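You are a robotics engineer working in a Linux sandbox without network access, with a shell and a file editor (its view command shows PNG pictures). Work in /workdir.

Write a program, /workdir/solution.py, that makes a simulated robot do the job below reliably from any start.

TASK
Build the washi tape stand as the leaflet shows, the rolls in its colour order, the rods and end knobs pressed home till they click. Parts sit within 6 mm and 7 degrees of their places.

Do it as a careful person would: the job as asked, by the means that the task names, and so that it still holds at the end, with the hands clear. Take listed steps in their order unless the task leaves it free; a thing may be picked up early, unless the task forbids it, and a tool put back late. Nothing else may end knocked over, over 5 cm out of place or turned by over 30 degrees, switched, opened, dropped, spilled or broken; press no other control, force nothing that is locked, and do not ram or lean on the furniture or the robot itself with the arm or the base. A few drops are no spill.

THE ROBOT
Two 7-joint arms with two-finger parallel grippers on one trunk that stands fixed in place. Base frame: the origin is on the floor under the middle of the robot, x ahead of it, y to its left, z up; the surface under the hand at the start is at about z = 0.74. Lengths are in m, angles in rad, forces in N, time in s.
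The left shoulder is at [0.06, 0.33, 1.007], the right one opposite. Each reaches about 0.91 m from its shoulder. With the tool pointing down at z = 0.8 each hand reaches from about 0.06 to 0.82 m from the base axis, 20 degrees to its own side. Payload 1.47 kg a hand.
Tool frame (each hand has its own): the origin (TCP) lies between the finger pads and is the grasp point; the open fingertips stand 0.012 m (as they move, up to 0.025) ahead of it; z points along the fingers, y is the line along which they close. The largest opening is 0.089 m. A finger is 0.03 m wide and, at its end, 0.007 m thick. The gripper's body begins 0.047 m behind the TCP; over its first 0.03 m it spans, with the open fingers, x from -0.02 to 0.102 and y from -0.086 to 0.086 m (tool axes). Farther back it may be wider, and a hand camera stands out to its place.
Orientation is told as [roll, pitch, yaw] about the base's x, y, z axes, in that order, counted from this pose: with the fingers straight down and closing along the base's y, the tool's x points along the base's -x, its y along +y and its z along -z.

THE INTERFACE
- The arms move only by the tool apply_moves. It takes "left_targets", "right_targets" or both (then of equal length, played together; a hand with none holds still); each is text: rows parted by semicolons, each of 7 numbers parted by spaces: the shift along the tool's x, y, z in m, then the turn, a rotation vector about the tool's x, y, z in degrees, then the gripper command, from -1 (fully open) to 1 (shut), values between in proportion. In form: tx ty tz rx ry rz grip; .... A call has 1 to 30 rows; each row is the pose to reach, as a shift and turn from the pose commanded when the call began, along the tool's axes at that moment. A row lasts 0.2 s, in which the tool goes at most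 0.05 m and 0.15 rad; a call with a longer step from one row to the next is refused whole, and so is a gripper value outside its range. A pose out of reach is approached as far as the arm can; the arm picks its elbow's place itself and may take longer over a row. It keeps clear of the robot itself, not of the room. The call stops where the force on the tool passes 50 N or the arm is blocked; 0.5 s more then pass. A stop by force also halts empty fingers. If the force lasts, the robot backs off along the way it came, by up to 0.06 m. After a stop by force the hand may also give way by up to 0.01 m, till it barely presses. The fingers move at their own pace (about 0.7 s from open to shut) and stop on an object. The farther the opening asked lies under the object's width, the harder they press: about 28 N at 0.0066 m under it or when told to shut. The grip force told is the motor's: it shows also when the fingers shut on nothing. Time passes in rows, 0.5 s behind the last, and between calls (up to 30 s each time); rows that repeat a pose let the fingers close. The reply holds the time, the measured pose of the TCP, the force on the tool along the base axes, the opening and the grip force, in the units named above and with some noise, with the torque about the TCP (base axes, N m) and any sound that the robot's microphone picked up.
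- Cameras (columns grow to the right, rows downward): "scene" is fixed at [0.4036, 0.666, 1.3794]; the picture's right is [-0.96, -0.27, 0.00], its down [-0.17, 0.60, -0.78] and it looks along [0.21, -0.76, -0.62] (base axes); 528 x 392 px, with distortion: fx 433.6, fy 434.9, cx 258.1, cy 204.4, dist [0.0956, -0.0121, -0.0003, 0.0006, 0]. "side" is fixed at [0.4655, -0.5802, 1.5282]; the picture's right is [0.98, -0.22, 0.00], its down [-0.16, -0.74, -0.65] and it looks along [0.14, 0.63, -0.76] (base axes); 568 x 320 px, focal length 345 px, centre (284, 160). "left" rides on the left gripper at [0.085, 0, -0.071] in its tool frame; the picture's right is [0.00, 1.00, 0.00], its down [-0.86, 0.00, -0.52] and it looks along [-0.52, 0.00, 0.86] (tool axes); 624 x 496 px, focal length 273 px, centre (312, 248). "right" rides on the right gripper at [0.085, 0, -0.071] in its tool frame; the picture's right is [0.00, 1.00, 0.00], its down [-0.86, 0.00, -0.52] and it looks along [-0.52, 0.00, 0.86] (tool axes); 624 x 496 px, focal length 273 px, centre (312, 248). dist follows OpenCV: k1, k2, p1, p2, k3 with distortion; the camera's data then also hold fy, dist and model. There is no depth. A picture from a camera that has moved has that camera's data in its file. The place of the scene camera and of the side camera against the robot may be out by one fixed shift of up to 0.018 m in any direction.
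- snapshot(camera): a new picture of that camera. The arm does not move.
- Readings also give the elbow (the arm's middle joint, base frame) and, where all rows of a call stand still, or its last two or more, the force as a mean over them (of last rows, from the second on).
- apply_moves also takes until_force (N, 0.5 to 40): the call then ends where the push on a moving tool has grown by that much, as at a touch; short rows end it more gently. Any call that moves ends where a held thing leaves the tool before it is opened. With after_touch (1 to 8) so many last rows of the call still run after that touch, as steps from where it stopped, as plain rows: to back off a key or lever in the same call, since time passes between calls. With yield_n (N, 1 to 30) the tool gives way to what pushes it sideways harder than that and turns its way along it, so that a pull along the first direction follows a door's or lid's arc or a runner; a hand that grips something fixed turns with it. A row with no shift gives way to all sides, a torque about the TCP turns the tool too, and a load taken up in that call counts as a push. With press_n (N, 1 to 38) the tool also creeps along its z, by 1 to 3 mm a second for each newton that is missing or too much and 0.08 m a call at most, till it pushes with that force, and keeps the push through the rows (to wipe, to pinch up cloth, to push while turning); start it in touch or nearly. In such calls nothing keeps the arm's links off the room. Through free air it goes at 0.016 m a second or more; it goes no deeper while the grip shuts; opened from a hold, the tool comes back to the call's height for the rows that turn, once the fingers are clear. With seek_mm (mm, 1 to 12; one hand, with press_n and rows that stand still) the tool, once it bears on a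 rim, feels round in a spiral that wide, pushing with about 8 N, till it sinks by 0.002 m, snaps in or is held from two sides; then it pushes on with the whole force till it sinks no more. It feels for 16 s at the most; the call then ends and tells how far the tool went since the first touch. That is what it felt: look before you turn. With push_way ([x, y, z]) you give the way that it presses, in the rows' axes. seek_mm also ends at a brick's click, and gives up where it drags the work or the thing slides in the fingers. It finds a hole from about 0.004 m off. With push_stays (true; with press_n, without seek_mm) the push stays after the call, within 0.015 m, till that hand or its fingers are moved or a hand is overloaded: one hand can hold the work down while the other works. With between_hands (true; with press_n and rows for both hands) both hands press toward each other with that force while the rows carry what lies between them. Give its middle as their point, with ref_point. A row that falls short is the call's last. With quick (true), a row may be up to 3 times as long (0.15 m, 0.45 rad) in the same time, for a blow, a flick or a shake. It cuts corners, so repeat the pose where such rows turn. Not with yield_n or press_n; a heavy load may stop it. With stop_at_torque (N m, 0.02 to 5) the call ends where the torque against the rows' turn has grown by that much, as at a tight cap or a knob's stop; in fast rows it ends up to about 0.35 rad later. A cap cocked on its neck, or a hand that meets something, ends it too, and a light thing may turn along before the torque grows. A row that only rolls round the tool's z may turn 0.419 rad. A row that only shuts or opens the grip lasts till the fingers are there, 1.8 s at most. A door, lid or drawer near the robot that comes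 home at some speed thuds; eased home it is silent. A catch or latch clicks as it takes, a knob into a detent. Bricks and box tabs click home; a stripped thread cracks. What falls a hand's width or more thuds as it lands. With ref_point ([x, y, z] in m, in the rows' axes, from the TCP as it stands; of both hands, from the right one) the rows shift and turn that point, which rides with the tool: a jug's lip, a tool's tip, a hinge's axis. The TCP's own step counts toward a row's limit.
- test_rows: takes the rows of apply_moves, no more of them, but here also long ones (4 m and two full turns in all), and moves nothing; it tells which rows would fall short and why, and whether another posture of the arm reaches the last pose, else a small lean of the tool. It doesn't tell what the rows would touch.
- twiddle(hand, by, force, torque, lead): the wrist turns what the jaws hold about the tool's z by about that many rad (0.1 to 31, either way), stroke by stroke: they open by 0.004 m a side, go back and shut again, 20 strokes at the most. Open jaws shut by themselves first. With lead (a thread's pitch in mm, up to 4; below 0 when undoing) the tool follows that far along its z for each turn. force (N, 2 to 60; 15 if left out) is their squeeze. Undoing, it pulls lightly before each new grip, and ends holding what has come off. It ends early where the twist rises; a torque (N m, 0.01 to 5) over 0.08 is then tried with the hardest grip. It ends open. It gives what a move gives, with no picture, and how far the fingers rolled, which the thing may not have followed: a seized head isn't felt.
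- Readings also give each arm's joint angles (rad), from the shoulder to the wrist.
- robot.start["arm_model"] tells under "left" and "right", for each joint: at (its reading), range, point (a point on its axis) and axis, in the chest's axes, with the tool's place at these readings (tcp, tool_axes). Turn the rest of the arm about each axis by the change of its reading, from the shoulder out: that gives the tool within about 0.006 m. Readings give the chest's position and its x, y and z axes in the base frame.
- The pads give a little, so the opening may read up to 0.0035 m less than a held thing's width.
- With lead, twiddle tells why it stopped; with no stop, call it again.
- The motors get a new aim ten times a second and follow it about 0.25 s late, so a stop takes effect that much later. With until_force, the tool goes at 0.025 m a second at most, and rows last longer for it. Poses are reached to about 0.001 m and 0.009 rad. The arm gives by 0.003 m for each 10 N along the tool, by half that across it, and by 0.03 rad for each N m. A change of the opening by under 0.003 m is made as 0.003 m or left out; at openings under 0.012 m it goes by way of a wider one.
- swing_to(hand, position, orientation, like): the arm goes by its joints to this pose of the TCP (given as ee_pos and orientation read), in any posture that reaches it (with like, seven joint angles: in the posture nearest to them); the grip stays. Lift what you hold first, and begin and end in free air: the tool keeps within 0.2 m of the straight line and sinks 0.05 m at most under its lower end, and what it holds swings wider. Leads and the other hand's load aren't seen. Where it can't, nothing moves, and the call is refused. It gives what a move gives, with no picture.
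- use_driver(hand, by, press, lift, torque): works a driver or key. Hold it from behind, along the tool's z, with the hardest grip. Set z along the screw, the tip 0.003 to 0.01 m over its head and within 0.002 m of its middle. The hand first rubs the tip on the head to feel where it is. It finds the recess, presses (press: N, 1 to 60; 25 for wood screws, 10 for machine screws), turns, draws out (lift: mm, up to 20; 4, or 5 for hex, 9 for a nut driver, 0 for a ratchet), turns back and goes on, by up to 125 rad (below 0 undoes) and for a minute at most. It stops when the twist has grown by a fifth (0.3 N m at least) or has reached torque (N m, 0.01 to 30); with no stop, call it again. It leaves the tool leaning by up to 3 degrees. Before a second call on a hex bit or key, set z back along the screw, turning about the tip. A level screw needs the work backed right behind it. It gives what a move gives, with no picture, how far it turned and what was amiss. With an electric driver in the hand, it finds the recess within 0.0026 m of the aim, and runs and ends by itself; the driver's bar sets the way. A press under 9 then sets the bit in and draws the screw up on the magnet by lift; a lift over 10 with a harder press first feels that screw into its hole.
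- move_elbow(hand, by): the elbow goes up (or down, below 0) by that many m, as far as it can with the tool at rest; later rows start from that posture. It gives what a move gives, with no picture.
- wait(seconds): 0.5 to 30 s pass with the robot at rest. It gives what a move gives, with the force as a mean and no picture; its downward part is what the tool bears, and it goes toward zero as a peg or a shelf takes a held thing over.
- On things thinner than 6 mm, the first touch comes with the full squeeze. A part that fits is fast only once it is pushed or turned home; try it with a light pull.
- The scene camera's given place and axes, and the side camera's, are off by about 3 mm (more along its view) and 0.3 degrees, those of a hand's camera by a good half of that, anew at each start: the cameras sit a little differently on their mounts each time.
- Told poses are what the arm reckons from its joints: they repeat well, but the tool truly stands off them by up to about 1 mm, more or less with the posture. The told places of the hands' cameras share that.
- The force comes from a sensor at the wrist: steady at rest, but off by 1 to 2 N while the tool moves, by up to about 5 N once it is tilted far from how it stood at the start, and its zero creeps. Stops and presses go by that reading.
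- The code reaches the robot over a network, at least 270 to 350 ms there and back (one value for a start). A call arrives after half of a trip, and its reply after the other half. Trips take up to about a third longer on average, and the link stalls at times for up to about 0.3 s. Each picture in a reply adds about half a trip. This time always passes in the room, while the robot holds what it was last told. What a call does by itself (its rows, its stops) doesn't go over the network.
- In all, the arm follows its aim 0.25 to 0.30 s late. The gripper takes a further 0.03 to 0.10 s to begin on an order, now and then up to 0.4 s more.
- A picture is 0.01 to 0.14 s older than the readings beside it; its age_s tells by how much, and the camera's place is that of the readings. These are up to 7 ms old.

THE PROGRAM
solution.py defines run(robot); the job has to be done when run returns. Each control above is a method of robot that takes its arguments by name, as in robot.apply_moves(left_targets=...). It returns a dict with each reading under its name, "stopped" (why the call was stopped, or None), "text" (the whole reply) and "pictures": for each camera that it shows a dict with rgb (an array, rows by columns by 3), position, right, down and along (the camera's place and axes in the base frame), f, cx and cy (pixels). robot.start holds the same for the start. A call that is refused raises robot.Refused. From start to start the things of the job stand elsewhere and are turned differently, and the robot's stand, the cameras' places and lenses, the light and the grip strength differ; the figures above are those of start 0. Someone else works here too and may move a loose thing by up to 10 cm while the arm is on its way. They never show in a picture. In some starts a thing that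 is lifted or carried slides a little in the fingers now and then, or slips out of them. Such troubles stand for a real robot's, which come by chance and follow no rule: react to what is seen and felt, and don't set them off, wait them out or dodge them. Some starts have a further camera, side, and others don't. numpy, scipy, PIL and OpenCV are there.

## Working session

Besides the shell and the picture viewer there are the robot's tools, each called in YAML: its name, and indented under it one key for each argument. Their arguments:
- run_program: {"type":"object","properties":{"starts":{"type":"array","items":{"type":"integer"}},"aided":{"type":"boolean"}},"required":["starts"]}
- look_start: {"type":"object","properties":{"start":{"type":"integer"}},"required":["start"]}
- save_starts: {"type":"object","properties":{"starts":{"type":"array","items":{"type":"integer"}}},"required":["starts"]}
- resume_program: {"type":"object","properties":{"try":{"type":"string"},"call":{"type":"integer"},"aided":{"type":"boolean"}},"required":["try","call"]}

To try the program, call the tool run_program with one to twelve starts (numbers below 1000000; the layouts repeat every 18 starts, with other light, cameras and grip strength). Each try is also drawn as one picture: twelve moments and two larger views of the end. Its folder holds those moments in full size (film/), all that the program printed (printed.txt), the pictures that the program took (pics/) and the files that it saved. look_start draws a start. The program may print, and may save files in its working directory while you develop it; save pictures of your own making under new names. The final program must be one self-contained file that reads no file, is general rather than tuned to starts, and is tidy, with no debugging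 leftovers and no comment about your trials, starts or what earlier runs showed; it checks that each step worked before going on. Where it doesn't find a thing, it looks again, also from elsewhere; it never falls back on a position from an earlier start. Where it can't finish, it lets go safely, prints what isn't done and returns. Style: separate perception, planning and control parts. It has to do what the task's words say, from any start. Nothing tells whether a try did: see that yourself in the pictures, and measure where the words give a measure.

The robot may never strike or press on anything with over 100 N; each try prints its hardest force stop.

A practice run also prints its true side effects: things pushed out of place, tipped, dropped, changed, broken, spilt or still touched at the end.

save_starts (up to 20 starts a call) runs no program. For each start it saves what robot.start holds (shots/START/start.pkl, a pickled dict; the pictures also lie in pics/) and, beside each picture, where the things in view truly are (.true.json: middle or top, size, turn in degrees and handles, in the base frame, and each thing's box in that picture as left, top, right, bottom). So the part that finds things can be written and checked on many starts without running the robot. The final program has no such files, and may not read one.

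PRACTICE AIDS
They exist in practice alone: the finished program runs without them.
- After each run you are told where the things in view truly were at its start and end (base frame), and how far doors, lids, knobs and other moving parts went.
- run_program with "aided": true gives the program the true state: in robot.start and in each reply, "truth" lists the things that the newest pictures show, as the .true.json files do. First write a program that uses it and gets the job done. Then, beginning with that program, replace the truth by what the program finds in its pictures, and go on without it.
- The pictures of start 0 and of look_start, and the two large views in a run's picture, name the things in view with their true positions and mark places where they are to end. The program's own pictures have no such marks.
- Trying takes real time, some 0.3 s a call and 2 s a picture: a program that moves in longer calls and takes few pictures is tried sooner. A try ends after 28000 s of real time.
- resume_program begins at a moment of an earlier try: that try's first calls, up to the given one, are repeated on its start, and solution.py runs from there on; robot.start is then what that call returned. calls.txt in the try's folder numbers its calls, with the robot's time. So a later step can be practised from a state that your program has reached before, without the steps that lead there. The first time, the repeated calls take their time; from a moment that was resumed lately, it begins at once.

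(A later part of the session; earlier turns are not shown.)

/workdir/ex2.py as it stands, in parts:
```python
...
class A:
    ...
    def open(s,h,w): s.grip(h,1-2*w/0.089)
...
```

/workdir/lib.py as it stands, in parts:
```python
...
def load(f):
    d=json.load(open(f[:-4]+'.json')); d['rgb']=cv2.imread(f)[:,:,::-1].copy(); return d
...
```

```bash
cd /workdir && grep -v "find" runs/023_start7/log.txt | sed -n '20,260p' | cut -c1-190
```

```text
   shot 7 right
== MOUNT upright after call 27
fetch upright
take right upright
   28 52s apply R[450.1 -100.9 937.2] e[-0.3 0.2 0.1] o64.0 F[-0.2 -0.2 -0.4]   
   29 56s swing R[434.9 -27.9 879.9] e[0.3 0.2 -0.2] o64.0 F[-0.2 -0.2 -0.7] q[0.77 0.36 -0.08 1.79 -0.02 1.29 -0.08] dq0.04  
   30 60s swing R[404.9 43.0 839.1] e[0.4 -0.0 0.4] o64.0 F[0.7 -0.5 -0.8] q[1.28 0.65 -0.42 1.58 -0.07 1.38 2.49] dq0.01  
   shot 8 right
   33 66s apply R[405.0 7.6 777.7] e[-0.1 -0.5 -0.3] o64.0 F[0.7 -0.2 -0.3]   
   34 68s apply R[404.8 7.8 777.9] e[-0.3 -0.3 -0.1] o50.0 F[0.9 -0.3 -0.3]   
   35 70s apply R[404.8 8.0 837.5] e[-0.3 -0.1 -0.5] o50.0 F[0.8 -0.3 -1.6]   
  -> take right upright True cost 3.6 open 64 cpu1.0
   36 72s swing R[505.5 -10.9 922.3] e[-0.1 0.5 0.0] o50.0 F[-1.1 -0.1 -1.4] q[0.79 0.38 -0.35 1.71 0.51 1.23 1.76] dq0.03  
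   37 74s swing R[550.4 26.2 893.1] e[-0.2 -0.4 -0.2] o50.0 F[-1.9 0.0 -1.2] q[0.39 0.43 -0.03 1.95 1.43 0.97 0.91] dq0.01  
enter upright
   shot 9 right
  -> load upright tries 1 best 0.84 d[-0.6 -0.0 0.3] t[-0.1 0.0 0.1]
  -> measure_stand stand d[-0.7 1.1 -0.3] t[-0.0 -0.0 -0.0] s0.95 n279 cpu0.0
  -> measure_seat upright base d[-0.0 0.1 -0.3] t[-0.1 -0.0 -0.0] s0.95 n278 cpu0.1
   40 77s apply R[550.0 27.2 866.8] e[0.3 -0.2 0.3] o50.0 F[-2.1 0.2 -1.2]   
   41 81s apply R[549.9 27.3 838.4] e[0.1 -0.1 2.9] o50.0 F[-3.4 -1.4 4.5]   
  -> advance short -0.0 cpu0.0
release right
   42 83s apply R[549.9 27.4 838.4] e[0.1 0.0 2.9] o62.3 F[-2.0 0.3 -0.2]   
   43 85s apply R[549.7 -33.3 870.1] e[0.1 -0.1 -0.5] o62.3 F[-2.0 0.3 -0.4]   
   shot 10 right
  -> measure_stand stand d[-0.0 -0.2 -0.4] t[0.0 -0.0 0.1] s0.93 n486 cpu0.1
  -> shows_mounted upright True cpu0.1
== MOUNT long rod after call 45
fetch long rod 0.06
take right long rod
   46 92s apply R[549.8 -33.3 870.3] e[0.2 -0.1 -0.3] o38.5 F[-2.2 0.5 -0.4]   
  -> route right 3 pieces cpu4.4
   47 99s swing R[499.2 -116.8 855.3] e[0.4 -0.6 -0.2] o38.5 F[-0.2 -0.1 -0.5] q[0.55 0.34 -0.13 1.92 0.10 1.09 1.74] dq0.01  
   48 102s swing R[358.7 61.1 844.1] e[0.5 -0.2 -0.2] o38.5 F[0.8 -0.4 -0.4] q[0.82 0.50 0.27 1.74 -0.42 1.32 1.67] dq0.01  
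   49 104s swing R[495.0 250.5 837.5] e[1.3 -0.5 -0.1] o38.5 F[1.1 -0.2 0.5] q[1.19 0.94 0.01 1.41 -1.64 1.13 2.32] dq0.02  
   shot 11 right
   52 111s apply R[562.0 251.0 819.7] e[-0.0 0.4 0.8] o38.5 F[1.0 -0.5 0.1]   
   53 112s apply R[562.0 250.8 819.4] e[-0.0 0.2 0.5] o24.5 F[0.9 -0.9 0.2]   
   54 114s apply R[562.2 250.9 878.9] e[0.2 0.3 0.0] o24.5 F[1.2 -0.5 -0.1]   
  -> take right long rod True cost 3.2 open 38 cpu4.8
  -> route right 4 pieces cpu3.7
   55 120s swing R[566.2 248.5 969.1] e[-0.2 -0.1 -1.4] o24.5 F[1.4 -0.5 -0.2] q[1.08 0.81 -0.01 1.30 -1.59 1.03 2.06] dq0.00  
   56 123s swing R[654.3 -15.9 927.3] e[0.0 -0.2 -0.5] o24.5 F[1.3 -0.6 -0.3] q[0.75 0.61 -0.10 1.46 -0.74 1.00 1.90] dq0.01  
   57 126s swing R[655.8 -175.7 941.8] e[0.5 -0.4 -0.3] o24.5 F[0.1 -0.2 -0.3] q[0.40 0.41 -0.18 1.61 0.12 0.99 1.73] dq0.01  
   58 127s swing R[549.4 -41.8 845.6] e[-0.6 1.6 -0.3] o24.5 F[-0.9 0.1 -0.4] q[0.42 0.40 0.05 1.93 0.33 0.72 1.79] dq0.00  
hold 0.06
   59 128s apply L[299.8 560.1 1080.4] e[-0.2 0.1 0.4] o70.0 F[0.5 0.3 0.3]   
   60 131s swing L[501.6 350.8 992.9] e[0.1 -0.1 0.5] o70.0 F[0.2 0.2 -0.2] q[-0.17 -0.08 -0.12 2.12 0.54 1.23 -0.66] dq0.04  
   61 134s swing L[549.5 106.1 871.2] e[-0.1 0.3 -0.1] o70.0 F[-0.3 0.7 -0.3] q[0.37 0.32 -0.20 2.07 1.11 0.97 0.99] dq0.02  
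   shot 12 left
  -> measure_stand stand d[-0.5 -1.0 -0.5] t[-0.0 0.0 -0.3] s0.80 n453 cpu0.0
   64 140s apply L[549.7 54.5 822.3] e[0.2 -0.8 0.5] o70.0 F[0.1 0.1 -0.5]   
   65 142s apply L[549.7 54.9 822.2] e[0.2 -0.4 0.4] o50.0 F[0.1 0.3 -0.4]   
enter long rod
   shot 13 right
  -> load long rod tries 1 best 0.87 d[-0.3 -0.1 -0.5] t[0.0 -0.5 0.0]
  -> measure_stand stand d[0.3 1.3 -0.7] t[0.0 -0.0 0.2] s0.77 n223 cpu0.0
  -> measure_seat long rod upright d[-0.0 -0.2 0.0] t[0.0 -0.0 0.0] s0.98 n42 cpu0.1
   68 145s apply R[549.7 -29.4 832.7] e[0.1 -0.1 -0.7] o24.5 F[-0.3 -0.4 -0.5]   
   69 147s apply R[550.7 -13.6 833.2] e[1.1 -3.3 -0.2] o24.5 F[-1.4 -6.0 1.4]   
  -> advance short 2.1 cpu0.0
press 0.009000000000000001
   70 148s apply L[550.7 57.4 822.1] e[1.2 3.6 0.3] o50.0 F[-0.3 5.3 -0.2] R[551.0 -13.1 832.9] e[1.4 -4.8 -0.5] o24.5 F[-2.9 -8.5 2.1]   
   71 149s apply L[551.1 57.6 822.1] e[1.6 6.1 0.3] o50.0 F[-0.9 8.4 0.1] R[551.4 -12.8 833.0] e[1.8 -6.5 -0.4] o24.5 F[-3.3 -10.9 2.7]   
   72 150s apply L[551.2 57.6 822.1] e[1.7 8.6 0.3] o50.0 F[-1.1 10.4 0.7] R[551.4 -12.6 833.0] e[1.8 -8.3 -0.4] o24.5 F[-3.0 -13.4 3.3]   
   73 151s apply L[551.9 57.5 822.2] e[2.4 11.0 0.4] o50.0 F[-3.5 15.4 2.6] R[552.4 -12.3 833.2] e[2.8 -10.0 -0.2] o24.5 F[-3.1 -15.9 3.7]   
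   74 152s apply L[552.3 57.6 822.2] e[2.8 13.5 0.4] o50.0 F[-3.1 17.1 2.3] R[552.8 -12.1 833.2] e[3.2 -11.8 -0.2] o24.5 F[-3.7 -18.1 4.3]   
   75 153s apply L[553.2 57.5 822.3] e[3.7 15.9 0.5] o50.0 F[-3.7 20.6 3.4] R[553.7 -12.0 833.2] e[4.1 -13.7 -0.2] o24.5 F[-3.0 -19.6 4.2]   
   76 154s apply L[553.7 57.2 822.3] e[4.2 18.0 0.5] o50.0 F[-4.4 22.6 3.9] R[554.2 -10.9 833.8] e[4.6 -14.6 0.4] o24.5 F[-3.7 -21.8 4.9]   snap
   77 156s apply L[550.2 57.5 822.4] e[0.7 0.3 0.6] o50.0 F[1.4 2.3 -0.1] R[550.3 -11.3 833.5] e[0.7 -0.4 0.1] o24.5 F[1.2 -0.9 -0.7]   
  -> press 0.009000000000000001 True cpu0.0
release right
   78 158s apply R[549.2 -10.6 833.7] e[-0.4 0.3 0.3] o36.7 F[-0.5 -0.2 -0.1]   
   79 160s apply R[550.0 -28.4 901.2] e[0.3 0.1 0.0] o36.7 F[-0.6 0.0 -0.3]   
== MOUNT short rod after call 79
fetch short rod 0.125
   80 165s apply L[549.6 57.0 821.3] e[0.1 -0.2 -0.5] o70.3 F[0.0 0.5 -0.3]   
   81 167s apply L[549.0 106.7 871.3] e[-0.6 0.0 0.0] o70.3 F[0.3 0.2 -0.4]   
   82 170s swing L[298.9 560.3 1079.8] e[-1.1 0.3 -0.2] o70.3 F[-0.1 -0.2 0.0] q[-0.74 -0.50 -0.02 2.19 -0.01 1.45 1.59] dq0.01  
take right short rod
   83 172s apply R[549.9 -28.2 901.3] e[0.2 0.3 0.1] o36.7 F[-0.8 -0.1 -0.1]   
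   84 174s swing R[546.8 21.7 1083.1] e[0.7 -0.5 -0.8] o36.7 F[-0.7 -0.2 0.1] q[0.50 0.12 0.09 1.70 0.15 0.95 1.62] dq0.04  
   85 177s swing R[346.1 170.3 845.8] e[0.7 -0.4 -0.1] o36.7 F[-0.2 -0.2 0.1] q[1.03 0.48 0.03 1.75 -0.02 0.91 0.30] dq0.02  
   shot 14 right
   88 184s apply R[346.7 168.8 775.8] e[0.4 -0.4 -0.1] o36.7 F[0.2 -0.1 0.3]   
   89 185s apply R[346.6 168.7 775.8] e[0.3 -0.5 -0.1] o23.4 F[0.0 -0.1 0.3]   
   90 187s apply R[346.8 168.6 836.1] e[0.5 -0.6 0.2] o23.4 F[-0.3 -0.2 -0.4]   
  -> take right short rod True cost 2.8 open 38 cpu0.8
   91 191s swing R[522.3 -36.9 1002.3] e[0.5 -0.4 0.4] o23.4 F[-0.3 -0.1 -0.1] q[0.69 0.24 -0.14 1.64 0.04 1.26 2.11] dq0.02  
   92 192s swing R[549.9 -15.4 908.2] e[0.2 -0.2 0.3] o23.4 F[-0.2 -0.5 -0.3] q[0.68 0.43 -0.13 1.65 0.06 1.07 2.10] dq0.02  
hold 0.125
   93 193s apply L[299.8 560.2 1080.1] e[-0.2 0.2 0.1] o70.3 F[-0.1 0.2 0.4]   
   94 196s swing L[549.2 107.4 936.3] e[-0.4 1.3 0.0] o70.3 F[0.2 0.1 -0.7] q[0.15 0.20 0.01 2.05 0.97 1.01 1.15] dq0.02  
   shot 15 left
  -> measure_stand stand d[0.3 1.6 -0.1] t[0.0 0.0 -0.1] s0.75 n407 cpu0.0
   97 202s apply L[550.2 58.3 886.9] e[0.2 0.1 0.1] o70.3 F[0.0 0.5 -0.1]   
   98 204s apply L[550.3 58.4 887.0] e[0.3 0.2 0.2] o50.0 F[-0.1 0.4 -0.1]   
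enter short rod
   shot 16 right
  -> load short rod tries 1 best 0.71 d[0.9 -0.1 -1.7] t[0.0 0.1 0.0]
  -> measure_stand stand d[0.6 0.8 -1.5] t[0.0 -0.0 0.1] s0.81 n262 cpu0.0
  -> measure_seat short rod upright d[0.1 -0.6 -1.2] t[0.1 -0.0 -0.0] s0.87 n69 cpu0.1
   101 207s apply R[550.7 1.0 892.9] e[0.2 -0.5 0.0] o23.4 F[0.1 -0.2 -0.1]   
   102 210s apply R[551.7 6.7 893.5] e[0.0 0.0 0.0] o23.4 F[-0.1 -0.7 0.0]  stopped in row 7 (right hand): TOUCH 
  -> advance short 14.1 cpu0.0
   103 211s apply R[549.9 -12.7 904.8] e[-0.6 -0.2 -0.0] o23.4 F[-0.2 0.0 -0.1]   
   shot 17 right
  -> load short rod tries 1 best 0.81 d[-0.4 -0.0 1.1] t[0.0 1.1 -0.0]
  -> measure_stand stand d[0.5 0.2 0.8] t[-0.0 0.0 0.0] s0.72 n268 cpu0.0
  -> measure_seat short rod upright d[0.2 0.8 0.5] t[0.0 0.1 -0.1] s0.90 n85 cpu0.1
   106 214s apply R[550.7 1.9 895.4] e[-0.5 -0.7 -0.3] o23.4 F[-0.3 0.1 -0.2]   
   107 217s apply R[551.0 18.1 895.6] e[-0.2 -3.5 -0.1] o23.4 F[-0.6 -6.2 1.3]   
  -> advance short 1.3 cpu0.0
press 0.009000000000000001
   108 218s apply L[551.5 62.7 886.8] e[1.5 6.0 0.0] o50.0 F[-1.3 5.1 0.1] R[551.5 18.4 895.6] e[0.2 -5.2 -0.1] o23.4 F[-0.5 -8.9 2.0]   
   109 219s apply L[552.2 62.8 886.7] e[2.2 7.8 -0.1] o50.0 F[-2.0 7.7 0.4] R[552.2 18.8 895.3] e[0.9 -6.8 -0.4] o23.4 F[-0.6 -10.9 2.5]   
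   110 220s apply L[552.7 63.0 886.8] e[2.7 9.8 0.0] o50.0 F[-1.8 9.8 0.8] R[552.7 19.3 895.4] e[1.4 -8.3 -0.3] o23.4 F[-1.4 -13.5 3.0]   
   111 221s apply L[552.9 62.6 886.7] e[2.9 11.4 -0.1] o50.0 F[-3.3 12.6 2.0] R[552.9 19.8 896.1] e[1.6 -9.8 0.4] o23.4 F[-1.2 -14.8 3.7]   snap
   112 223s apply L[550.9 63.0 886.6] e[0.9 0.4 -0.2] o50.0 F[0.6 -2.9 0.0] R[550.9 20.0 896.0] e[-0.3 0.2 0.3] o23.4 F[2.3 -0.3 1.9]   
  -> press 0.009000000000000001 True cpu0.0
release right
   113 224s apply R[550.1 19.8 895.1] e[-1.1 -0.0 -0.6] o35.7 F[-0.2 -0.4 0.1]   
   114 226s apply R[550.3 18.2 966.0] e[-0.9 -0.2 0.3] o35.7 F[-0.3 -0.1 -0.2]   
== MOUNT red after call 114
fetch red 0.125
take right red
   115 229s apply R[550.3 18.2 965.7] e[-0.9 -0.2 0.0] o57.7 F[-0.2 0.0 -0.2]   
   116 232s swing R[531.5 -310.8 818.7] e[0.4 -0.0 0.3] o57.7 F[1.1 -0.6 -0.8] q[0.37 0.45 -0.02 2.00 -0.79 1.17 2.44] dq0.02  
   shot 18 right
   119 237s apply R[530.7 -360.1 768.2] e[0.1 0.9 -0.7] o57.7 F[1.2 -0.2 -0.7]   
   120 240s apply R[530.4 -361.0 769.2] e[-0.2 0.0 0.3] o44.1 F[1.3 -0.6 -0.7]   
   121 242s apply R[530.2 -361.1 828.6] e[-0.4 -0.1 -0.3] o44.1 F[0.9 -0.6 -0.8]   
  -> take right red True cost 2.9 open 58 cpu0.3
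   122 244s swing R[523.9 -276.0 866.0] e[-0.1 -0.2 -0.5] o44.1 F[-0.3 -0.4 -0.2] q[0.22 0.30 -0.04 1.93 -0.14 1.17 1.53] dq0.00  
   123 247s swing R[551.2 -96.0 858.8] e[0.1 -0.0 0.9] o44.1 F[-1.5 0.5 0.0] q[0.29 0.35 -0.09 2.06 1.11 0.92 0.98] dq0.02  
hold 0.125
enter red
   shot 19 right
  -> load red tries 1 best 0.76 d[0.8 -0.1 1.0] t[-0.0 9.9 -0.0]
  -> measure_stand stand d[0.2 3.2 -0.4] t[0.0 0.0 0.1] s0.78 n321 cpu0.1
  -> measure_seat red long rod d[0.1 0.3 1.9] t[0.0 0.0 0.0] s0.90 n89 cpu0.1
   126 250s apply R[552.1 -93.6 857.8] e[0.7 -0.1 0.5] o44.1 F[-2.0 0.2 -0.2]   
   shot 20 right
  -> load red tries 1 best 0.79 d[0.0 0.0 -0.1] t[-0.0 -0.4 -0.0]
  -> measure_stand stand d[-0.1 2.7 -0.4] t[-0.0 0.0 0.0] s0.55 n334 cpu0.1
  -> measure_seat red long rod d[0.1 -0.5 1.6] t[-0.0 0.0 0.0] s0.78 n121 cpu0.1
   129 253s apply R[551.4 -77.4 821.2] e[-0.0 0.1 0.1] o44.1 F[-1.9 0.4 -0.4]   
   130 257s apply R[552.0 -60.3 820.3] e[0.0 0.0 0.0] o44.1 F[-0.6 0.4 -1.8]  stopped in row 13 (right hand): TOUCH 
  -> advance short 13.7 cpu0.0
   131 259s apply R[550.9 -92.1 857.8] e[-0.6 -0.6 0.7] o44.1 F[-2.2 0.2 0.0]   
   shot 21 right
  -> load red tries 1 best 0.79 d[-0.2 -0.0 0.2] t[0.0 0.1 0.0]
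  -> measure_stand stand d[-0.5 -1.9 -0.6] t[0.0 0.0 -0.1] s0.68 n339 cpu0.1
  -> measure_seat red long rod d[0.2 -0.6 2.6] t[-0.0 -0.0 -0.0] s0.95 n125 cpu0.1
   134 262s apply R[550.4 -80.1 822.4] e[-0.3 -0.4 0.4] o44.1 F[-1.8 0.0 0.1]   
   135 266s apply R[550.9 -54.5 821.5] e[0.2 -2.8 -0.5] o44.1 F[-0.3 -2.9 -3.9]   
  -> advance short 5.9 cpu0.0
   136 269s apply R[550.4 -94.1 859.2] e[-0.3 -0.4 1.2] o44.1 F[-2.1 0.5 -0.4]   
   shot 22 right
  -> load red tries 1 best 0.82 d[-0.8 0.1 0.5] t[-0.0 0.1 -0.0]
  -> measure_stand stand d[-0.4 -0.1 -0.3] t[0.0 0.0 -0.4] s0.70 n338 cpu0.1
  -> measure_seat red long rod d[0.4 -0.4 2.8] t[0.0 0.0 -0.0] s0.95 n123 cpu0.1
   139 272s apply R[549.3 -81.6 820.9] e[-0.7 -1.0 0.3] o44.1 F[-2.0 0.2 -0.2]   
   140 276s apply R[550.1 -54.1 821.3] e[-0.1 -1.5 0.7] o44.1 F[-0.7 -0.2 -0.4]   
  -> advance short 1.6 cpu0.0
release right
   141 277s apply R[550.3 -52.9 821.4] e[0.1 -0.3 0.8] o56.0 F[-2.0 0.3 -0.1]   
   142 279s apply R[549.0 -110.9 861.3] e[-0.7 -1.2 0.2] o56.0 F[-1.8 0.3 -0.3]   
   shot 23 right
  -> measure_stand stand d[0.3 1.5 -0.3] t[0.0 0.0 -0.1] s0.61 n409 cpu0.1
  -> shows_mounted red True cpu0.1
leave
   145 284s swing R[299.5 -560.0 1080.2] e[-0.5 0.0 0.2] o56.0 F[-0.1 -0.1 0.1] q[-0.68 -0.50 -0.07 2.18 -0.03 1.46 0.84] dq0.01  
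   146 285s apply L[552.3 67.7 887.1] e[2.3 5.1 0.3] o70.3 F[-0.2 0.4 -0.3]   
   147 287s apply L[551.8 117.5 936.0] e[1.7 5.4 -0.3] o70.3 F[0.0 0.3 -0.4]   
   148 289s swing L[300.3 560.5 1080.3] e[0.3 0.5 0.3] o70.3 F[0.0 0.4 0.1] q[-0.68 -0.49 -0.06 2.18 -0.03 1.45 0.84] dq0.01  
```

View /workdir/runs/023_start7/film.png

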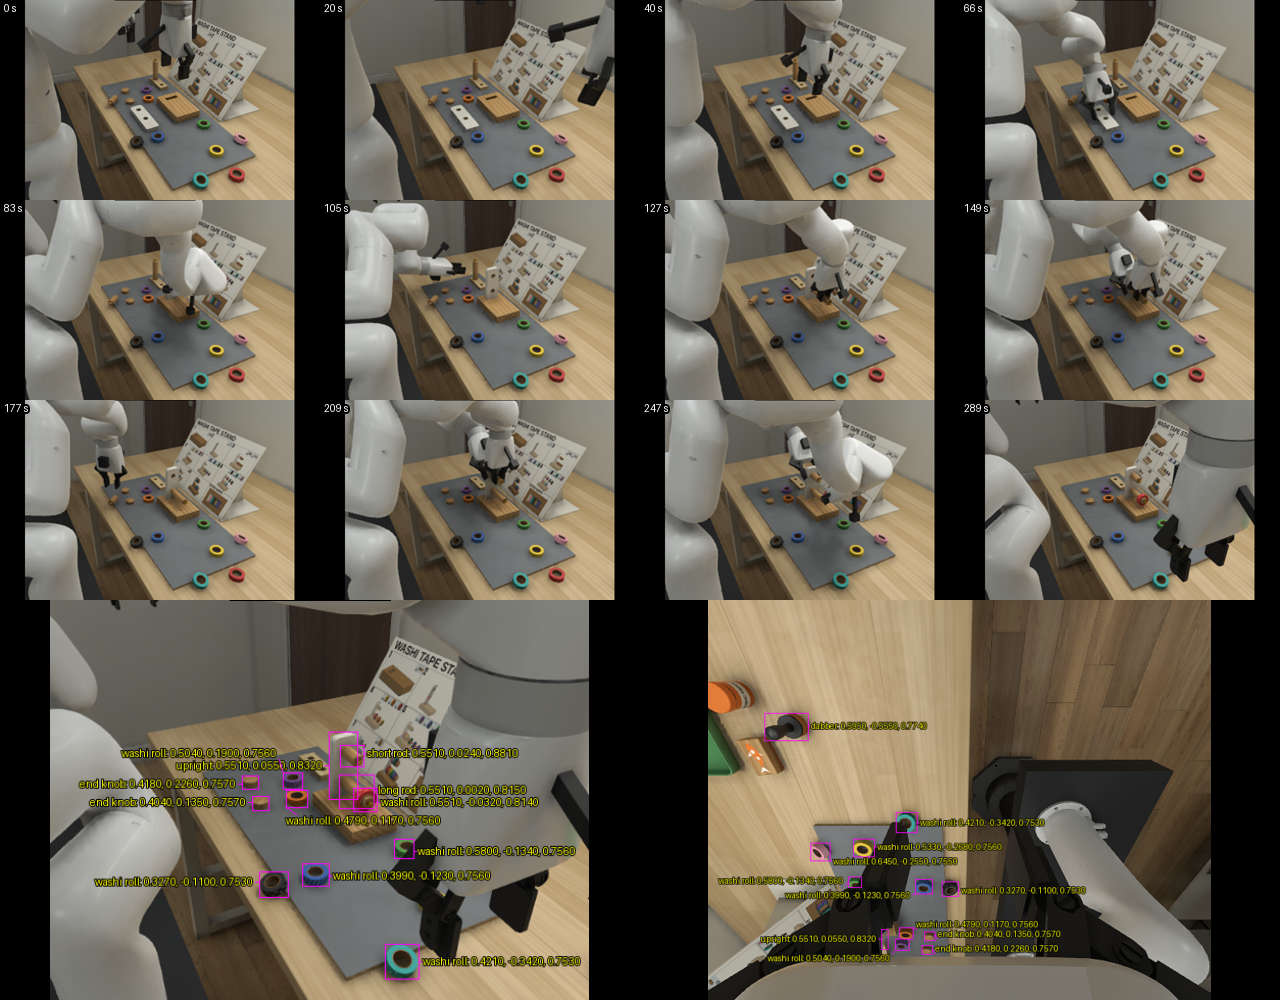

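```bash
cd /workdir && grep -n "" runs/023_start9/log.txt | sed -n '/MOUNT long/,$p' | grep -v "find [rogybptf]" | cut -c1-200 | grep -v "apply L.*R\[" | head -90; grep -i "refus" -B1 runs/023_start9/calls.txt | head -20 | cut -c1-330
```

```text
65:== MOUNT long rod after call 44
66:fetch long rod 0.06
67:take right long rod
68:   45 91s apply R[449.3 66.0 871.4] e[-0.2 -0.3 -0.1] o38.0 F[1.9 -0.7 0.3]   
69:  -> route right 4 pieces cpu2.6
70:   46 96s swing R[433.3 42.1 889.4] e[-0.1 -0.1 0.2] o38.0 F[0.6 0.0 -0.1] q[0.69 0.23 -0.02 2.03 0.45 0.85 1.23] dq0.00  
71:   47 98s swing R[554.4 25.4 1030.8] e[0.6 -0.1 -0.4] o38.0 F[0.5 0.5 0.8] q[0.84 0.17 -0.06 1.83 -0.77 0.86 1.70] dq0.06  
72:!!  Setback('swing_to was refused: it found no way there; nothing moved')
73:== MOUNT long rod after call 47
74:fetch long rod 0.06
75:take right long rod
76:   48 104s apply R[554.3 25.4 1030.8] e[0.5 -0.1 -0.4] o38.0 F[0.6 0.2 0.6]   
77:!!  Setback('swing_to was refused: it found no way there; nothing moved')
78:== MOUNT long rod after call 48
79:fetch long rod 0.06
80:take right long rod
81:   49 109s apply R[554.3 25.4 1030.8] e[0.5 -0.1 -0.4] o38.0 F[0.6 0.2 0.6]   
82:   50 112s swing R[440.1 270.4 945.2] e[-0.1 -0.3 -0.2] o38.0 F[2.1 -0.4 1.9] q[0.85 0.65 0.47 1.74 -2.04 1.18 2.32] dq0.00  
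83:   51 113s swing R[404.2 306.6 851.7] e[-0.8 -0.2 -0.6] o38.0 F[1.6 -0.1 0.9] q[0.77 0.84 0.58 1.73 -2.32 1.09 2.35] dq0.01  
84:   shot 11 right
85:  -> find long rod True [0.91] [480.5 350.3 809.2] moved[1.6 0.8 0.8]
86:   54 120s apply R[464.9 341.1 834.6] e[0.2 -0.0 -0.0] o38.0 F[2.1 -0.3 1.2]   
87:   55 122s apply R[464.8 341.1 834.9] e[0.1 -0.0 0.3] o24.0 F[2.1 -0.3 1.5]   
88:   56 124s apply R[465.0 341.1 895.2] e[0.3 -0.0 0.6] o24.0 F[2.4 -0.2 1.4]   
89:  -> take right long rod True cost 3.3 open 38 cpu0.9
90:  -> route right 4 pieces cpu2.4
91:   57 128s swing R[521.3 314.4 1072.5] e[0.4 -0.2 -0.2] o24.0 F[2.2 -0.2 1.4] q[0.77 0.68 0.47 1.31 -1.76 0.84 2.14] dq0.02  
92:   58 130s swing R[570.5 136.7 950.7] e[-0.2 -0.5 -0.1] o24.0 F[0.9 0.4 0.8] q[0.63 0.53 0.29 1.56 -0.93 0.82 2.04] dq0.02  
93:   59 132s swing R[554.9 -9.3 888.0] e[0.1 -0.6 -0.3] o24.0 F[0.4 -0.1 -0.1] q[0.48 0.38 0.12 1.81 -0.11 0.81 1.94] dq0.01  
94:   60 134s swing R[449.8 39.8 845.9] e[0.2 -0.3 -0.0] o24.0 F[0.6 -0.3 -0.3] q[0.68 0.28 0.03 2.11 0.33 0.61 2.02] dq0.00  
95:hold 0.06
96:   61 135s apply L[300.2 560.3 1080.0] e[0.2 0.3 0.0] o70.0 F[-0.1 0.0 0.3]   
97:   62 138s swing L[434.4 381.5 971.5] e[0.3 -0.1 -0.6] o70.0 F[0.2 -0.2 0.4] q[-0.39 -0.24 0.00 2.31 0.48 1.23 -0.74] dq0.03  
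98:   63 141s swing L[450.3 205.0 871.3] e[-0.6 -0.3 0.0] o70.0 F[0.3 -0.4 0.7] q[-0.16 0.03 0.12 2.43 0.97 1.02 0.84] dq0.12  
99:   shot 12 left
100:  -> measure_stand stand d[-0.0 -0.9 -0.6] t[-0.0 -0.0 0.5] s0.81 n452 cpu0.0
101:   66 147s apply L[450.1 154.6 821.6] e[0.2 -0.3 -0.2] o70.0 F[0.3 -0.5 0.8]   
102:   67 149s apply L[449.8 154.9 822.0] e[-0.1 -0.0 0.2] o50.0 F[0.2 -0.3 0.6]   
103:enter long rod
104:   shot 13 right
105:  -> load long rod tries 1 best 0.79 d[0.8 0.0 -1.0] t[0.0 -0.1 0.1]
106:  -> measure_stand stand d[0.3 0.5 -0.8] t[0.0 -0.0 -0.3] s0.82 n228 cpu0.0
107:  -> measure_seat long rod upright d[-0.0 -0.4 0.0] t[0.0 -0.0 0.0] s0.96 n63 cpu0.1
108:   70 152s apply R[450.4 54.3 832.7] e[0.2 -0.1 -0.5] o24.0 F[0.8 -0.4 -0.1]   
109:   71 155s apply R[450.7 69.8 832.9] e[0.4 -3.6 -0.3] o24.0 F[-0.1 -6.3 0.7]   
110:  -> advance short 2.0 cpu0.0
111:press 0.009000000000000001
117:  -> press 0.009000000000000001 True cpu0.0
118:release right
119:   77 163s apply R[450.0 71.5 833.3] e[-0.3 -0.5 0.1] o36.0 F[0.6 -0.3 0.1]   
120:   78 165s apply R[450.7 54.2 901.3] e[0.5 0.2 0.5] o36.0 F[0.7 -0.5 0.4]   
121:== MOUNT short rod after call 78
122:fetch short rod 0.125
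123:take right short rod
124:   79 169s apply R[450.4 54.4 901.0] e[0.2 0.4 0.2] o38.8 F[0.5 -0.4 0.3]   
125:  -> route right 5 pieces cpu11.4
126:   80 184s swing R[345.2 31.5 1085.6] e[0.2 0.5 0.1] o38.8 F[0.3 -0.3 0.2] q[0.84 0.03 0.19 1.66 -0.23 1.57 -0.28] dq0.25  
127:   81 186s swing R[320.5 43.9 891.2] e[0.6 -0.1 -0.5] o38.8 F[0.3 0.2 0.3] q[1.68 0.42 -0.58 1.83 -0.24 1.38 -0.34] dq0.05  
128:   82 187s swing R[321.4 33.4 863.1] e[0.2 -0.2 -0.1] o38.8 F[0.3 0.4 0.7] q[2.00 0.61 -0.86 1.92 -0.26 1.28 -0.36] dq0.05  
129:!!  Setback('swing_to was refused: it found no way there; nothing moved')
130:== MOUNT short rod after call 82
131:fetch short rod 0.125
132:take right short rod
133:   83 191s apply R[321.3 33.4 862.9] e[0.1 -0.2 -0.3] o38.8 F[0.6 0.2 0.8]   
134:!!  Setback('swing_to was refused: it found no way there; nothing moved')
135:== MOUNT short rod after call 83
136:fetch short rod 0.125
137:take right short rod
138:   84 195s apply R[321.2 33.4 862.9] e[0.0 -0.2 -0.3] o38.8 F[0.5 0.2 0.8]   
139:!!  Setback('swing_to was refused: it found no way there; nothing moved')
140:== MOUNT short rod after call 84
141:fetch short rod 0.125
142:take right short rod
143:   85 198s apply R[321.3 33.4 862.9] e[0.1 -0.2 -0.3] o38.8 F[0.5 0.4 1.0]   
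144:!!  Setback('swing_to was refused: it found no way there; nothing moved')
145:== MOUNT short rod after call 85
146:fetch short rod 0.125
147:take right short rod
148:   86 202s apply R[321.3 33.4 862.9] e[0.1 -0.2 -0.3] o38.8 F[0.5 0.3 0.7]   
149:!!  Setback('swing_to was refused: it found no way there; nothing moved')
150:== MOUNT short rod after call 86
151:fetch short rod 0.125
152:take right short rod
153:   87 205s apply R[321.3 33.4 862.9] e[0.1 -0.2 -0.3] o38.8 F[0.5 0.3 0.8]   
154:!!  Setback('swing_to was refused: it found no way there; nothing moved')
155:== MOUNT short rod after call 87
156:fetch short rod 0.125
157:take right short rod
158:   88 209s apply R[321.3 33.4 862.9] e[0.1 -0.2 -0.3] o38.8 F[0.4 0.3 0.7]   
159:!!  Setback('swing_to was refused: it found no way there; nothing moved')
```

```bash
cd /workdir && sed -n '/enter short/,$p' runs/023_start5/log.txt | grep -v "find " | cut -c1-190; python3 - <<'E'
import pickle
L=pickle.load(open('/workdir/runs/023_start5/log.pkl','rb'))
print(L['shots'][-1]['truth'][:3])
E
cat lib.py ov.py
```

```text
enter short rod
   shot 16 right
  -> load short rod tries 1 best 0.94 d[0.5 0.0 0.0] t[-0.1 -0.3 -0.2]
  -> measure_stand stand d[-1.7 2.1 0.1] t[0.0 -0.0 0.5] s0.81 n385 cpu0.1
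  -> measure_seat short rod upright d[-0.1 -0.7 0.6] t[-0.0 -0.0 0.0] s0.86 n187 cpu0.1
   99 212s apply R[599.6 40.0 900.2] e[0.3 -0.2 -0.7] o24.0 F[0.5 0.0 2.3]   
   100 215s apply R[600.2 54.9 901.1] e[1.1 -4.3 0.2] o24.0 F[-1.2 -5.7 4.3]   
  -> advance short 3.7 cpu0.0
press 0.009000000000000001
   101 216s apply L[601.7 109.4 886.7] e[0.8 4.5 -0.1] o50.1 F[-2.1 9.0 -1.0] R[600.5 55.5 901.2] e[1.5 -5.7 0.3] o24.0 F[-1.4 -8.3 4.4]   
   102 217s apply L[602.1 109.5 886.7] e[1.2 6.5 -0.1] o50.1 F[-2.7 11.3 -0.5] R[600.8 56.0 901.4] e[1.8 -7.2 0.5] o24.0 F[-1.9 -10.7 4.7]   
   103 218s apply L[602.4 109.4 886.7] e[1.4 8.4 -0.1] o50.1 F[-3.2 13.5 0.3] R[601.3 56.2 901.6] e[2.3 -9.0 0.7] o24.0 F[-2.2 -12.3 4.8]   
   104 219s apply L[603.1 109.9 886.8] e[2.1 10.8 0.0] o50.1 F[-2.1 15.2 -0.2] R[602.3 56.7 901.7] e[3.3 -10.5 0.8] o24.0 F[-3.0 -14.5 5.2]   
   105 220s apply L[603.4 109.9 886.8] e[2.4 13.2 0.0] o50.1 F[-2.2 17.6 -0.2] R[602.5 57.0 901.8] e[3.5 -12.2 0.9] o24.0 F[-2.9 -16.7 5.5]   
   106 221s apply L[604.3 109.5 886.8] e[3.3 15.2 0.0] o50.1 F[-1.8 19.8 0.2] R[603.3 58.1 902.1] e[4.4 -13.1 1.2] o24.0 F[-4.2 -18.6 6.8]   snap
   107 223s apply L[600.9 109.5 886.6] e[0.0 0.0 -0.2] o50.1 F[0.2 2.6 -1.2] R[599.8 57.6 901.8] e[0.7 -0.5 0.9] o24.0 F[2.0 -1.6 2.6]   
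  -> press 0.009000000000000001 True cpu0.0
release right
   108 224s apply R[599.1 58.2 901.5] e[0.0 0.1 0.6] o36.0 F[0.4 0.0 2.5]   
   109 226s apply R[598.7 25.5 963.2] e[-0.6 -0.0 0.3] o36.0 F[0.2 0.0 1.9]   
== MOUNT red after call 109
fetch red 0.125
take right red
   110 228s apply R[599.2 25.7 963.4] e[-0.1 0.2 0.5] o57.9 F[0.4 0.0 2.2]   
   111 231s swing R[649.1 -259.4 834.3] e[0.0 -0.6 -0.0] o57.9 F[0.3 -0.1 -1.5] q[0.29 0.55 -0.01 1.75 -0.68 0.91 2.05] dq0.02  
   shot 17 right
   114 237s apply R[659.7 -292.6 774.7] e[-0.4 -0.4 -0.4] o57.9 F[0.1 -0.3 -1.6]   
   115 239s apply R[659.7 -292.3 774.8] e[-0.4 -0.1 -0.3] o43.2 F[0.3 -0.2 -1.4]   
   116 241s apply R[659.9 -292.5 834.9] e[-0.2 -0.3 -0.2] o43.2 F[0.0 -0.3 -1.8]   
  -> take right red True cost 2.7 open 58 cpu0.5
   117 243s swing R[542.9 -115.6 853.8] e[-0.1 0.1 0.1] o43.2 F[-0.2 -0.2 0.0] q[0.40 0.41 0.02 1.82 0.00 1.04 1.89] dq0.00  
   118 245s swing R[600.4 -46.6 857.5] e[0.0 0.1 -0.4] o43.2 F[1.0 -0.2 3.7] q[0.32 0.52 -0.05 1.81 1.08 0.93 1.10] dq0.02  
hold 0.125
enter red
   shot 18 right
  -> load red tries 1 best 0.83 d[-0.2 -0.0 0.2] t[0.0 0.1 -0.0]
  -> measure_stand stand d[-0.1 2.6 1.1] t[-0.0 -0.0 0.2] s0.65 n316 cpu0.1
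  -> measure_seat red long rod d[-0.2 0.1 1.6] t[0.0 0.0 0.0] s0.87 n95 cpu0.1
   121 249s apply R[600.6 -30.6 823.4] e[0.4 -0.4 -0.1] o43.2 F[1.2 -0.3 3.6]   
   122 252s apply R[599.9 -1.9 823.5] e[0.1 0.3 -0.0] o43.2 F[1.1 0.0 3.6]   
  -> advance short -0.2 cpu0.0
release right
   123 254s apply R[600.1 -2.2 823.6] e[0.3 0.0 0.1] o55.5 F[1.1 0.1 3.9]   
   124 256s apply R[600.1 -51.9 873.1] e[-0.6 -0.1 0.2] o55.5 F[0.8 -0.1 4.0]   
   shot 19 right
  -> measure_stand stand d[0.0 0.1 1.0] t[0.0 -0.0 -0.0] s0.67 n409 cpu0.1
  -> shows_mounted red True cpu0.1
leave
   127 260s swing R[540.0 -349.6 1004.9] e[-0.2 0.3 1.0] o55.5 F[0.5 -0.3 2.4] q[-0.14 -0.01 -0.11 2.00 0.52 1.20 0.97] dq0.07  
   128 262s swing R[299.7 -559.9 1081.8] e[-0.3 0.1 1.8] o55.5 F[0.0 -0.1 0.5] q[-0.73 -0.49 -0.03 2.18 -0.01 1.46 0.82] dq0.01  
   129 263s apply L[600.9 109.6 886.6] e[0.0 0.1 -0.2] o70.5 F[-1.0 2.0 -0.9]   
   130 265s apply L[601.0 159.1 936.7] e[0.2 0.1 0.4] o70.5 F[-1.1 1.9 -1.2]   
   131 268s swing L[300.0 559.9 1079.7] e[0.0 -0.1 -0.3] o70.5 F[0.3 0.7 0.1] q[-0.57 -0.50 -0.15 2.18 -0.07 1.46 0.88] dq0.01  
[{'name': 'upright', 'centre': [0.601, 0.101, 0.832], 'size': [0.152, 0.05, 0.016], 'yaw': -90.0, 'tilt': 89, 'foot_top_z': [0.756, 0.908]}, {'name': 'washi roll', 'centre': [0.601, 0.017, 0.817], 'size': [0.045, 0.045, 0.015], 'yaw': -179.0, 'tilt': 89, 'foot_top_z': [0.789, 0.844]}, {'name': 'washi roll', 'centre': [0.565, 0.182, 0.756], 'size': [0.045, 0.045, 0.015], 'yaw': -93.0, 'tilt': 0, 'foot_top_z': [0.749, 0.764]}]
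import glob,json,pickle,sys,time
exec(''.join(open(f).read() for f in sorted(glob.glob('/workdir/src/*.py'))))
np.set_printoptions(precision=4,suppress=True,linewidth=200)
def load(f):
    d=json.load(open(f[:-4]+'.json')); d['rgb']=cv2.imread(f)[:,:,::-1].copy(); return d
def told(p): return pose(p['position'],axes_from(np.array(p['along']),np.array(p['right'])))
def survey(i): return pickle.load(open(f'/workdir/data/survey{i}.pkl','rb'))
def draw(view,things,others=(),scale=3,crop=True,pad=25,gamma=0.75,match=False):
    im=(255*(np.clip(view.rgb,0,255)/255)**gamma).astype(np.uint8)[:,:,::-1]
    im=cv2.resize(im,None,fx=scale,fy=scale,interpolation=cv2.INTER_CUBIC).copy(); allp=[]
    for t in things:
        P,N=view.outline(t,[o for o in others if o is not t])
        if not len(P): continue
        uv,_=view.project(apply(t.pose,P)); allp.append(uv)
        for u in uv: cv2.circle(im,(int(u[0]*scale),int(u[1]*scale)),1 if scale>2 else 0,(0,0,255),-1)
    if crop and allp:
        a=np.vstack(allp); lo=np.maximum((a.min(0)-pad)*scale,0).astype(int); hi=((a.max(0)+pad)*scale).astype(int)
        im=im[lo[1]:hi[1],lo[0]:hi[0]]
    return im
def sheet(ims,out,width=1600):
    rows=[[]];w=0
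    for im in ims:
        if w+im.shape[1]>width and rows[-1]: rows.append([]);w=0
        rows[-1].append(im);w+=im.shape[1]
    H=sum(max(i.shape[0] for i in r) for r in rows); W=max(sum(i.shape[1] for i in r) for r in rows)
    M=np.zeros((H,W,3),np.uint8);y=0
    for r in rows:
        x=0
        for im in r: M[y:y+im.shape[0],x:x+im.shape[1]]=im; x+=im.shape[1]
        y+=max(i.shape[0] for i in r)
    cv2.imwrite(out,M)
def runlog(run): return pickle.load(open(glob.glob(f'/workdir/runs/{run}*/log.pkl')[0],'rb'))
def restore(L,k):
    """scene, view, tool, loads at shot k (state before the picture was used)"""
    s=L['shots'][k]; st=s['state']; start=L['states']['start']
    cams={h:Camera.__new__(Camera) for h in HANDS}
    for h,c in cams.items(): c.mount,c.cast=st['cams'][h]
    sc=Scene(cams)
    for n,T in st['things'].items(): sc.put(Thing(n,KINDS[n].shape,T))
    sc.mounted=dict(st['mounted'])
    H=Hands.__new__(Hands); H.reading=st['reading']; H.widths=st['widths']; H.grips=st['grips']; H.loads={h:l and Thing(l[0],KINDS[l[0]].shape,l[1]) for h,l in st['loads'].items()}
    pic=dict(s['pic'],rgb=cv2.imdecode(np.frombuffer(s['pic']['rgb'],np.uint8),1)); hand=s['hand']
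    screens=[Thing("hand", hand_shape(H.opening(e), whole=e != hand), H.tool(e)) for e in HANDS]+[l.at(H.tool(e)@l.pose) for e,l in H.loads.items() if l is not None]
    shot=Shot(hand,pic,s['tool'],screens)
    return sc,(sc.view(shot) if 'board' in sc.things else None),H,shot
def mano(L,sc,H):
    pl=Planner(L['states']['start'],sc); return Manoeuvres(pl,H.state)
"""ov.py RUN shot [shot..] [scale=2] [crop=name,name]: overlay of state after the shot was used"""
from lib import *
L=runlog(sys.argv[1]); args=dict(a.split('=') for a in sys.argv[2:] if '=' in a); ims=[]
for k in [int(a) for a in sys.argv[2:] if '=' not in a]:
    sc,view,H,shot=restore(L,k); hand=shot.hand; things=[]
    if H.loads[hand] is not None:
        l=measure_load(H.loads[hand],shot.tool,view); things.append(view.screens.pop())
    if len(sc.mounted)>1 or things: sc.measure_stand(view)
    things+=[t for t in sc.things.values()]
    sc_=float(args.get('scale',1.25))
    if 'crop' in args:
        im=draw(view,[t for t in things if t.name in args['crop'].split(',')] if args.get('raw')!='1' else [],things,scale=sc_,crop=False)
        P=np.vstack([view.project(apply(t.pose,t.shape.corners))[0] for t in things if t.name in args['crop'].split(',')])
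        lo=np.maximum((P.min(0)-12)*sc_,0).astype(int); hi=((P.max(0)+12)*sc_).astype(int); im=im[lo[1]:hi[1],lo[0]:hi[0]].copy()
    else: im=draw(view,things if args.get('raw')!='1' else [],things,scale=sc_,crop=False)
    cv2.putText(im,str(k),(5,20),0,0.7,(0,255,0),2); ims.append(im)
sheet(ims,'v/a.png')
```

```bash
cd /workdir && cat top.py t8.py t9.py; python3 - <<'E'
import pickle
for r in ('023_start10','023_start9','023_start5','023_start7'):
    L=pickle.load(open(f'/workdir/runs/{r}/log.pkl','rb'))
    print(r,[(int(s['state']['reading']['time']),t['centre'],t['yaw']) for s in L['shots'] for t in (s['truth'] or []) if t['name']=='short rod'][::3])
E
```

```text
from lib import *
COL={'red':(40,40,220),'orange':(0,140,255),'yellow':(0,230,230),'green':(40,170,40),'blue':(220,80,20),'purple':(160,40,140),'pink':(200,160,255),'teal':(170,170,0),'black':(20,20,20),'board':(170,170,170),'leaflet':(255,240,230),'upright':(255,255,255)}
def top(things,label='',S=560,c=None):
    im=np.full((int(0.55*S),int(0.95*S),3),(150,200,230),np.uint8)
    c=[t for t in things if t.name=='board'][0].centre if c is None else c
    for t in sorted(things,key=lambda t:(t.name!='board',t.centre[2])):
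        for s in t.shape.solids:
            p=apply(t.pose,s.corners); uv=np.column_stack([(c[1]-p[:,1]+0.475)*S,(c[0]-p[:,0]+0.28)*S])
            h=cv2.convexHull((uv*8).astype(np.int32)); cv2.fillConvexPoly(im,h,COL.get(t.name,(70,120,170)),cv2.LINE_AA,3); cv2.polylines(im,[h],True,(0,0,0),1,cv2.LINE_AA,3)
    cv2.putText(im,label,(5,20),0,0.6,(0,0,0),2); return im
if __name__=='__main__':
    SC=pickle.load(open('data/scenes.pkl','rb'))
    sheet([top([Thing(n,KINDS[n].shape,T) for n,T in SC[i].items()],str(i)) for i in map(int,sys.argv[1:])],'v/a.png')
from lib import *
SC=pickle.load(open('data/scenes.pkl','rb'))
def setup(i):
    st=pickle.load(open(f'shots/{i}/start.pkl','rb'))
    sc=Scene({h:Camera(st['pictures'][h],pose(st[h+'_ee_pos'],Rotation.from_euler('xyz',st[h+'_orientation']).as_matrix()@TOOL_DOWN)) for h in HANDS})
    for n,T in SC[i].items(): sc.put(Thing(n,KINDS[n].shape,T))
    pl=Planner(st,sc); S={h:ArmState(np.array(st[h+'_joint angles']),WIDEST) for h in HANDS}
    return sc,pl,S,Manoeuvres(pl,S.get)
if __name__=='__main__':
  for i in map(int,sys.argv[1:]):
    t0=time.time(); sc,pl,S,M=setup(i); out=[]; rest={}
    for h in HANDS: rest[h]=S[h]=ArmState(M.rest(h).posture,WIDEST)
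    held=None
    for s in seats():
        t=sc[s.part]
        if s.level: held=M.holding(s.level)
        G=M.seatable(s,held or rest['left'])
        p=M.pick('right',t,G,held); tag=''
        if p is None and held: p=M.pick('right',t,G); tag='P'
        if p is None:
            for h in HANDS[::-1]:
                p=M.pick(h,t,GRASPS[t.shape]+SPARE_GRASPS[t.shape]); tag='relay'+h[0]
                if p: 
                    del sc.things[s.part]
                    q=M.lay_down(h,t.at(inverse(p.note[1].tool)),p.note[1].width,lambda x:M.pick('right',x,G,M.parked('left')) is not None)
                    tag+='w%d'%(p.note[1].width/MM)+('' if q else '-NOLAY'); break
        out.append('%s:%s'%(s.part[:3],'XXX' if p is None else '%s%.1f%s'%(tag,p.cost,'n' if p.note[2]-p.note[1].width<0.01 else '')))
        sc.mount(s)
    print(i,sc['base'].pose[:2,3].round(2),' '.join(out),'t=%.0f'%(time.time()-t0),flush=True)
from t8 import *
def why(i,n,grasps=None):
    sc,pl,S,M=setup(i); t=sc[n]
    print(i,n,'centre',t.centre.round(4),'axes z-comp',t.pose[2,:3].round(3),'board z',sc['board'].pose[2,3].round(4),'base z',sc['base'].pose[2,3].round(4))
    things=[x for x in sc.things.values() if x is not t]+[Thing("table", TABLE, pose((0, 0, TABLE_Z)))]
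    for g in (grasps or GRASPS[t.shape]):
        T=equal_poses(t)[0][0]; P=pick_path(T@g.tool); pts=np.vstack([tool_points(g.width+0.006),tool_points(g.width)])
        r={x.name:round(Space([x],np.zeros((0,3))).tool_clearance(P,pts).min()*1000,1) for x in things}
        print('  ',g.style,{k:v for k,v in r.items() if v<4})
if __name__=='__main__':
    for i in (2,6,9,16): why(i,'upright',GRASPS[UPRIGHT][1::4])
    for i in (0,2,15): why(i,'short rod',GRASPS[RODS['short rod']][::3])
023_start10 [(6, [0.53, 0.076, 0.761], 75.0), (16, [0.53, 0.076, 0.761], 75.0), (42, [0.53, 0.076, 0.761], 75.0), (81, [0.522, 0.076, 0.761], -177.0), (138, [0.522, 0.076, 0.761], -177.0)]
023_start9 [(4, [0.305, 0.282, 0.761], -10.0), (15, [0.305, 0.282, 0.761], -10.0), (37, [0.305, 0.282, 0.761], -10.0), (73, [0.306, 0.289, 0.761], 80.0), (142, [0.306, 0.289, 0.761], 80.0)]
023_start5 [(4, [0.378, 0.086, 0.758], -147.0), (14, [0.378, 0.086, 0.758], -147.0), (37, [0.378, 0.086, 0.758], -147.0), (80, [0.378, 0.086, 0.758], -147.0), (149, [0.378, 0.086, 0.758], -147.0), (202, [0.6, 0.04, 0.892], -177.0), (246, [0.601, 0.071, 0.882], 177.0)]
023_start7 [(5, [0.342, 0.168, 0.761], -47.0), (14, [0.342, 0.168, 0.761], -47.0), (36, [0.342, 0.168, 0.761], -47.0), (75, [0.343, 0.166, 0.761], -50.0), (135, [0.343, 0.166, 0.761], -50.0), (197, [0.55, -0.011, 0.893], 178.0), (232, [0.551, 0.026, 0.882], 174.0), (260, [0.551, 0.027, 0.882], 173.0)]
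```

```bash
cd /workdir && OMP_NUM_THREADS=1 python3 top.py 14 10 9 0 && python3 -c "
import cv2; print(cv2.imread('v/a.png').shape)"
```

```text
(616, 1596, 3)
```

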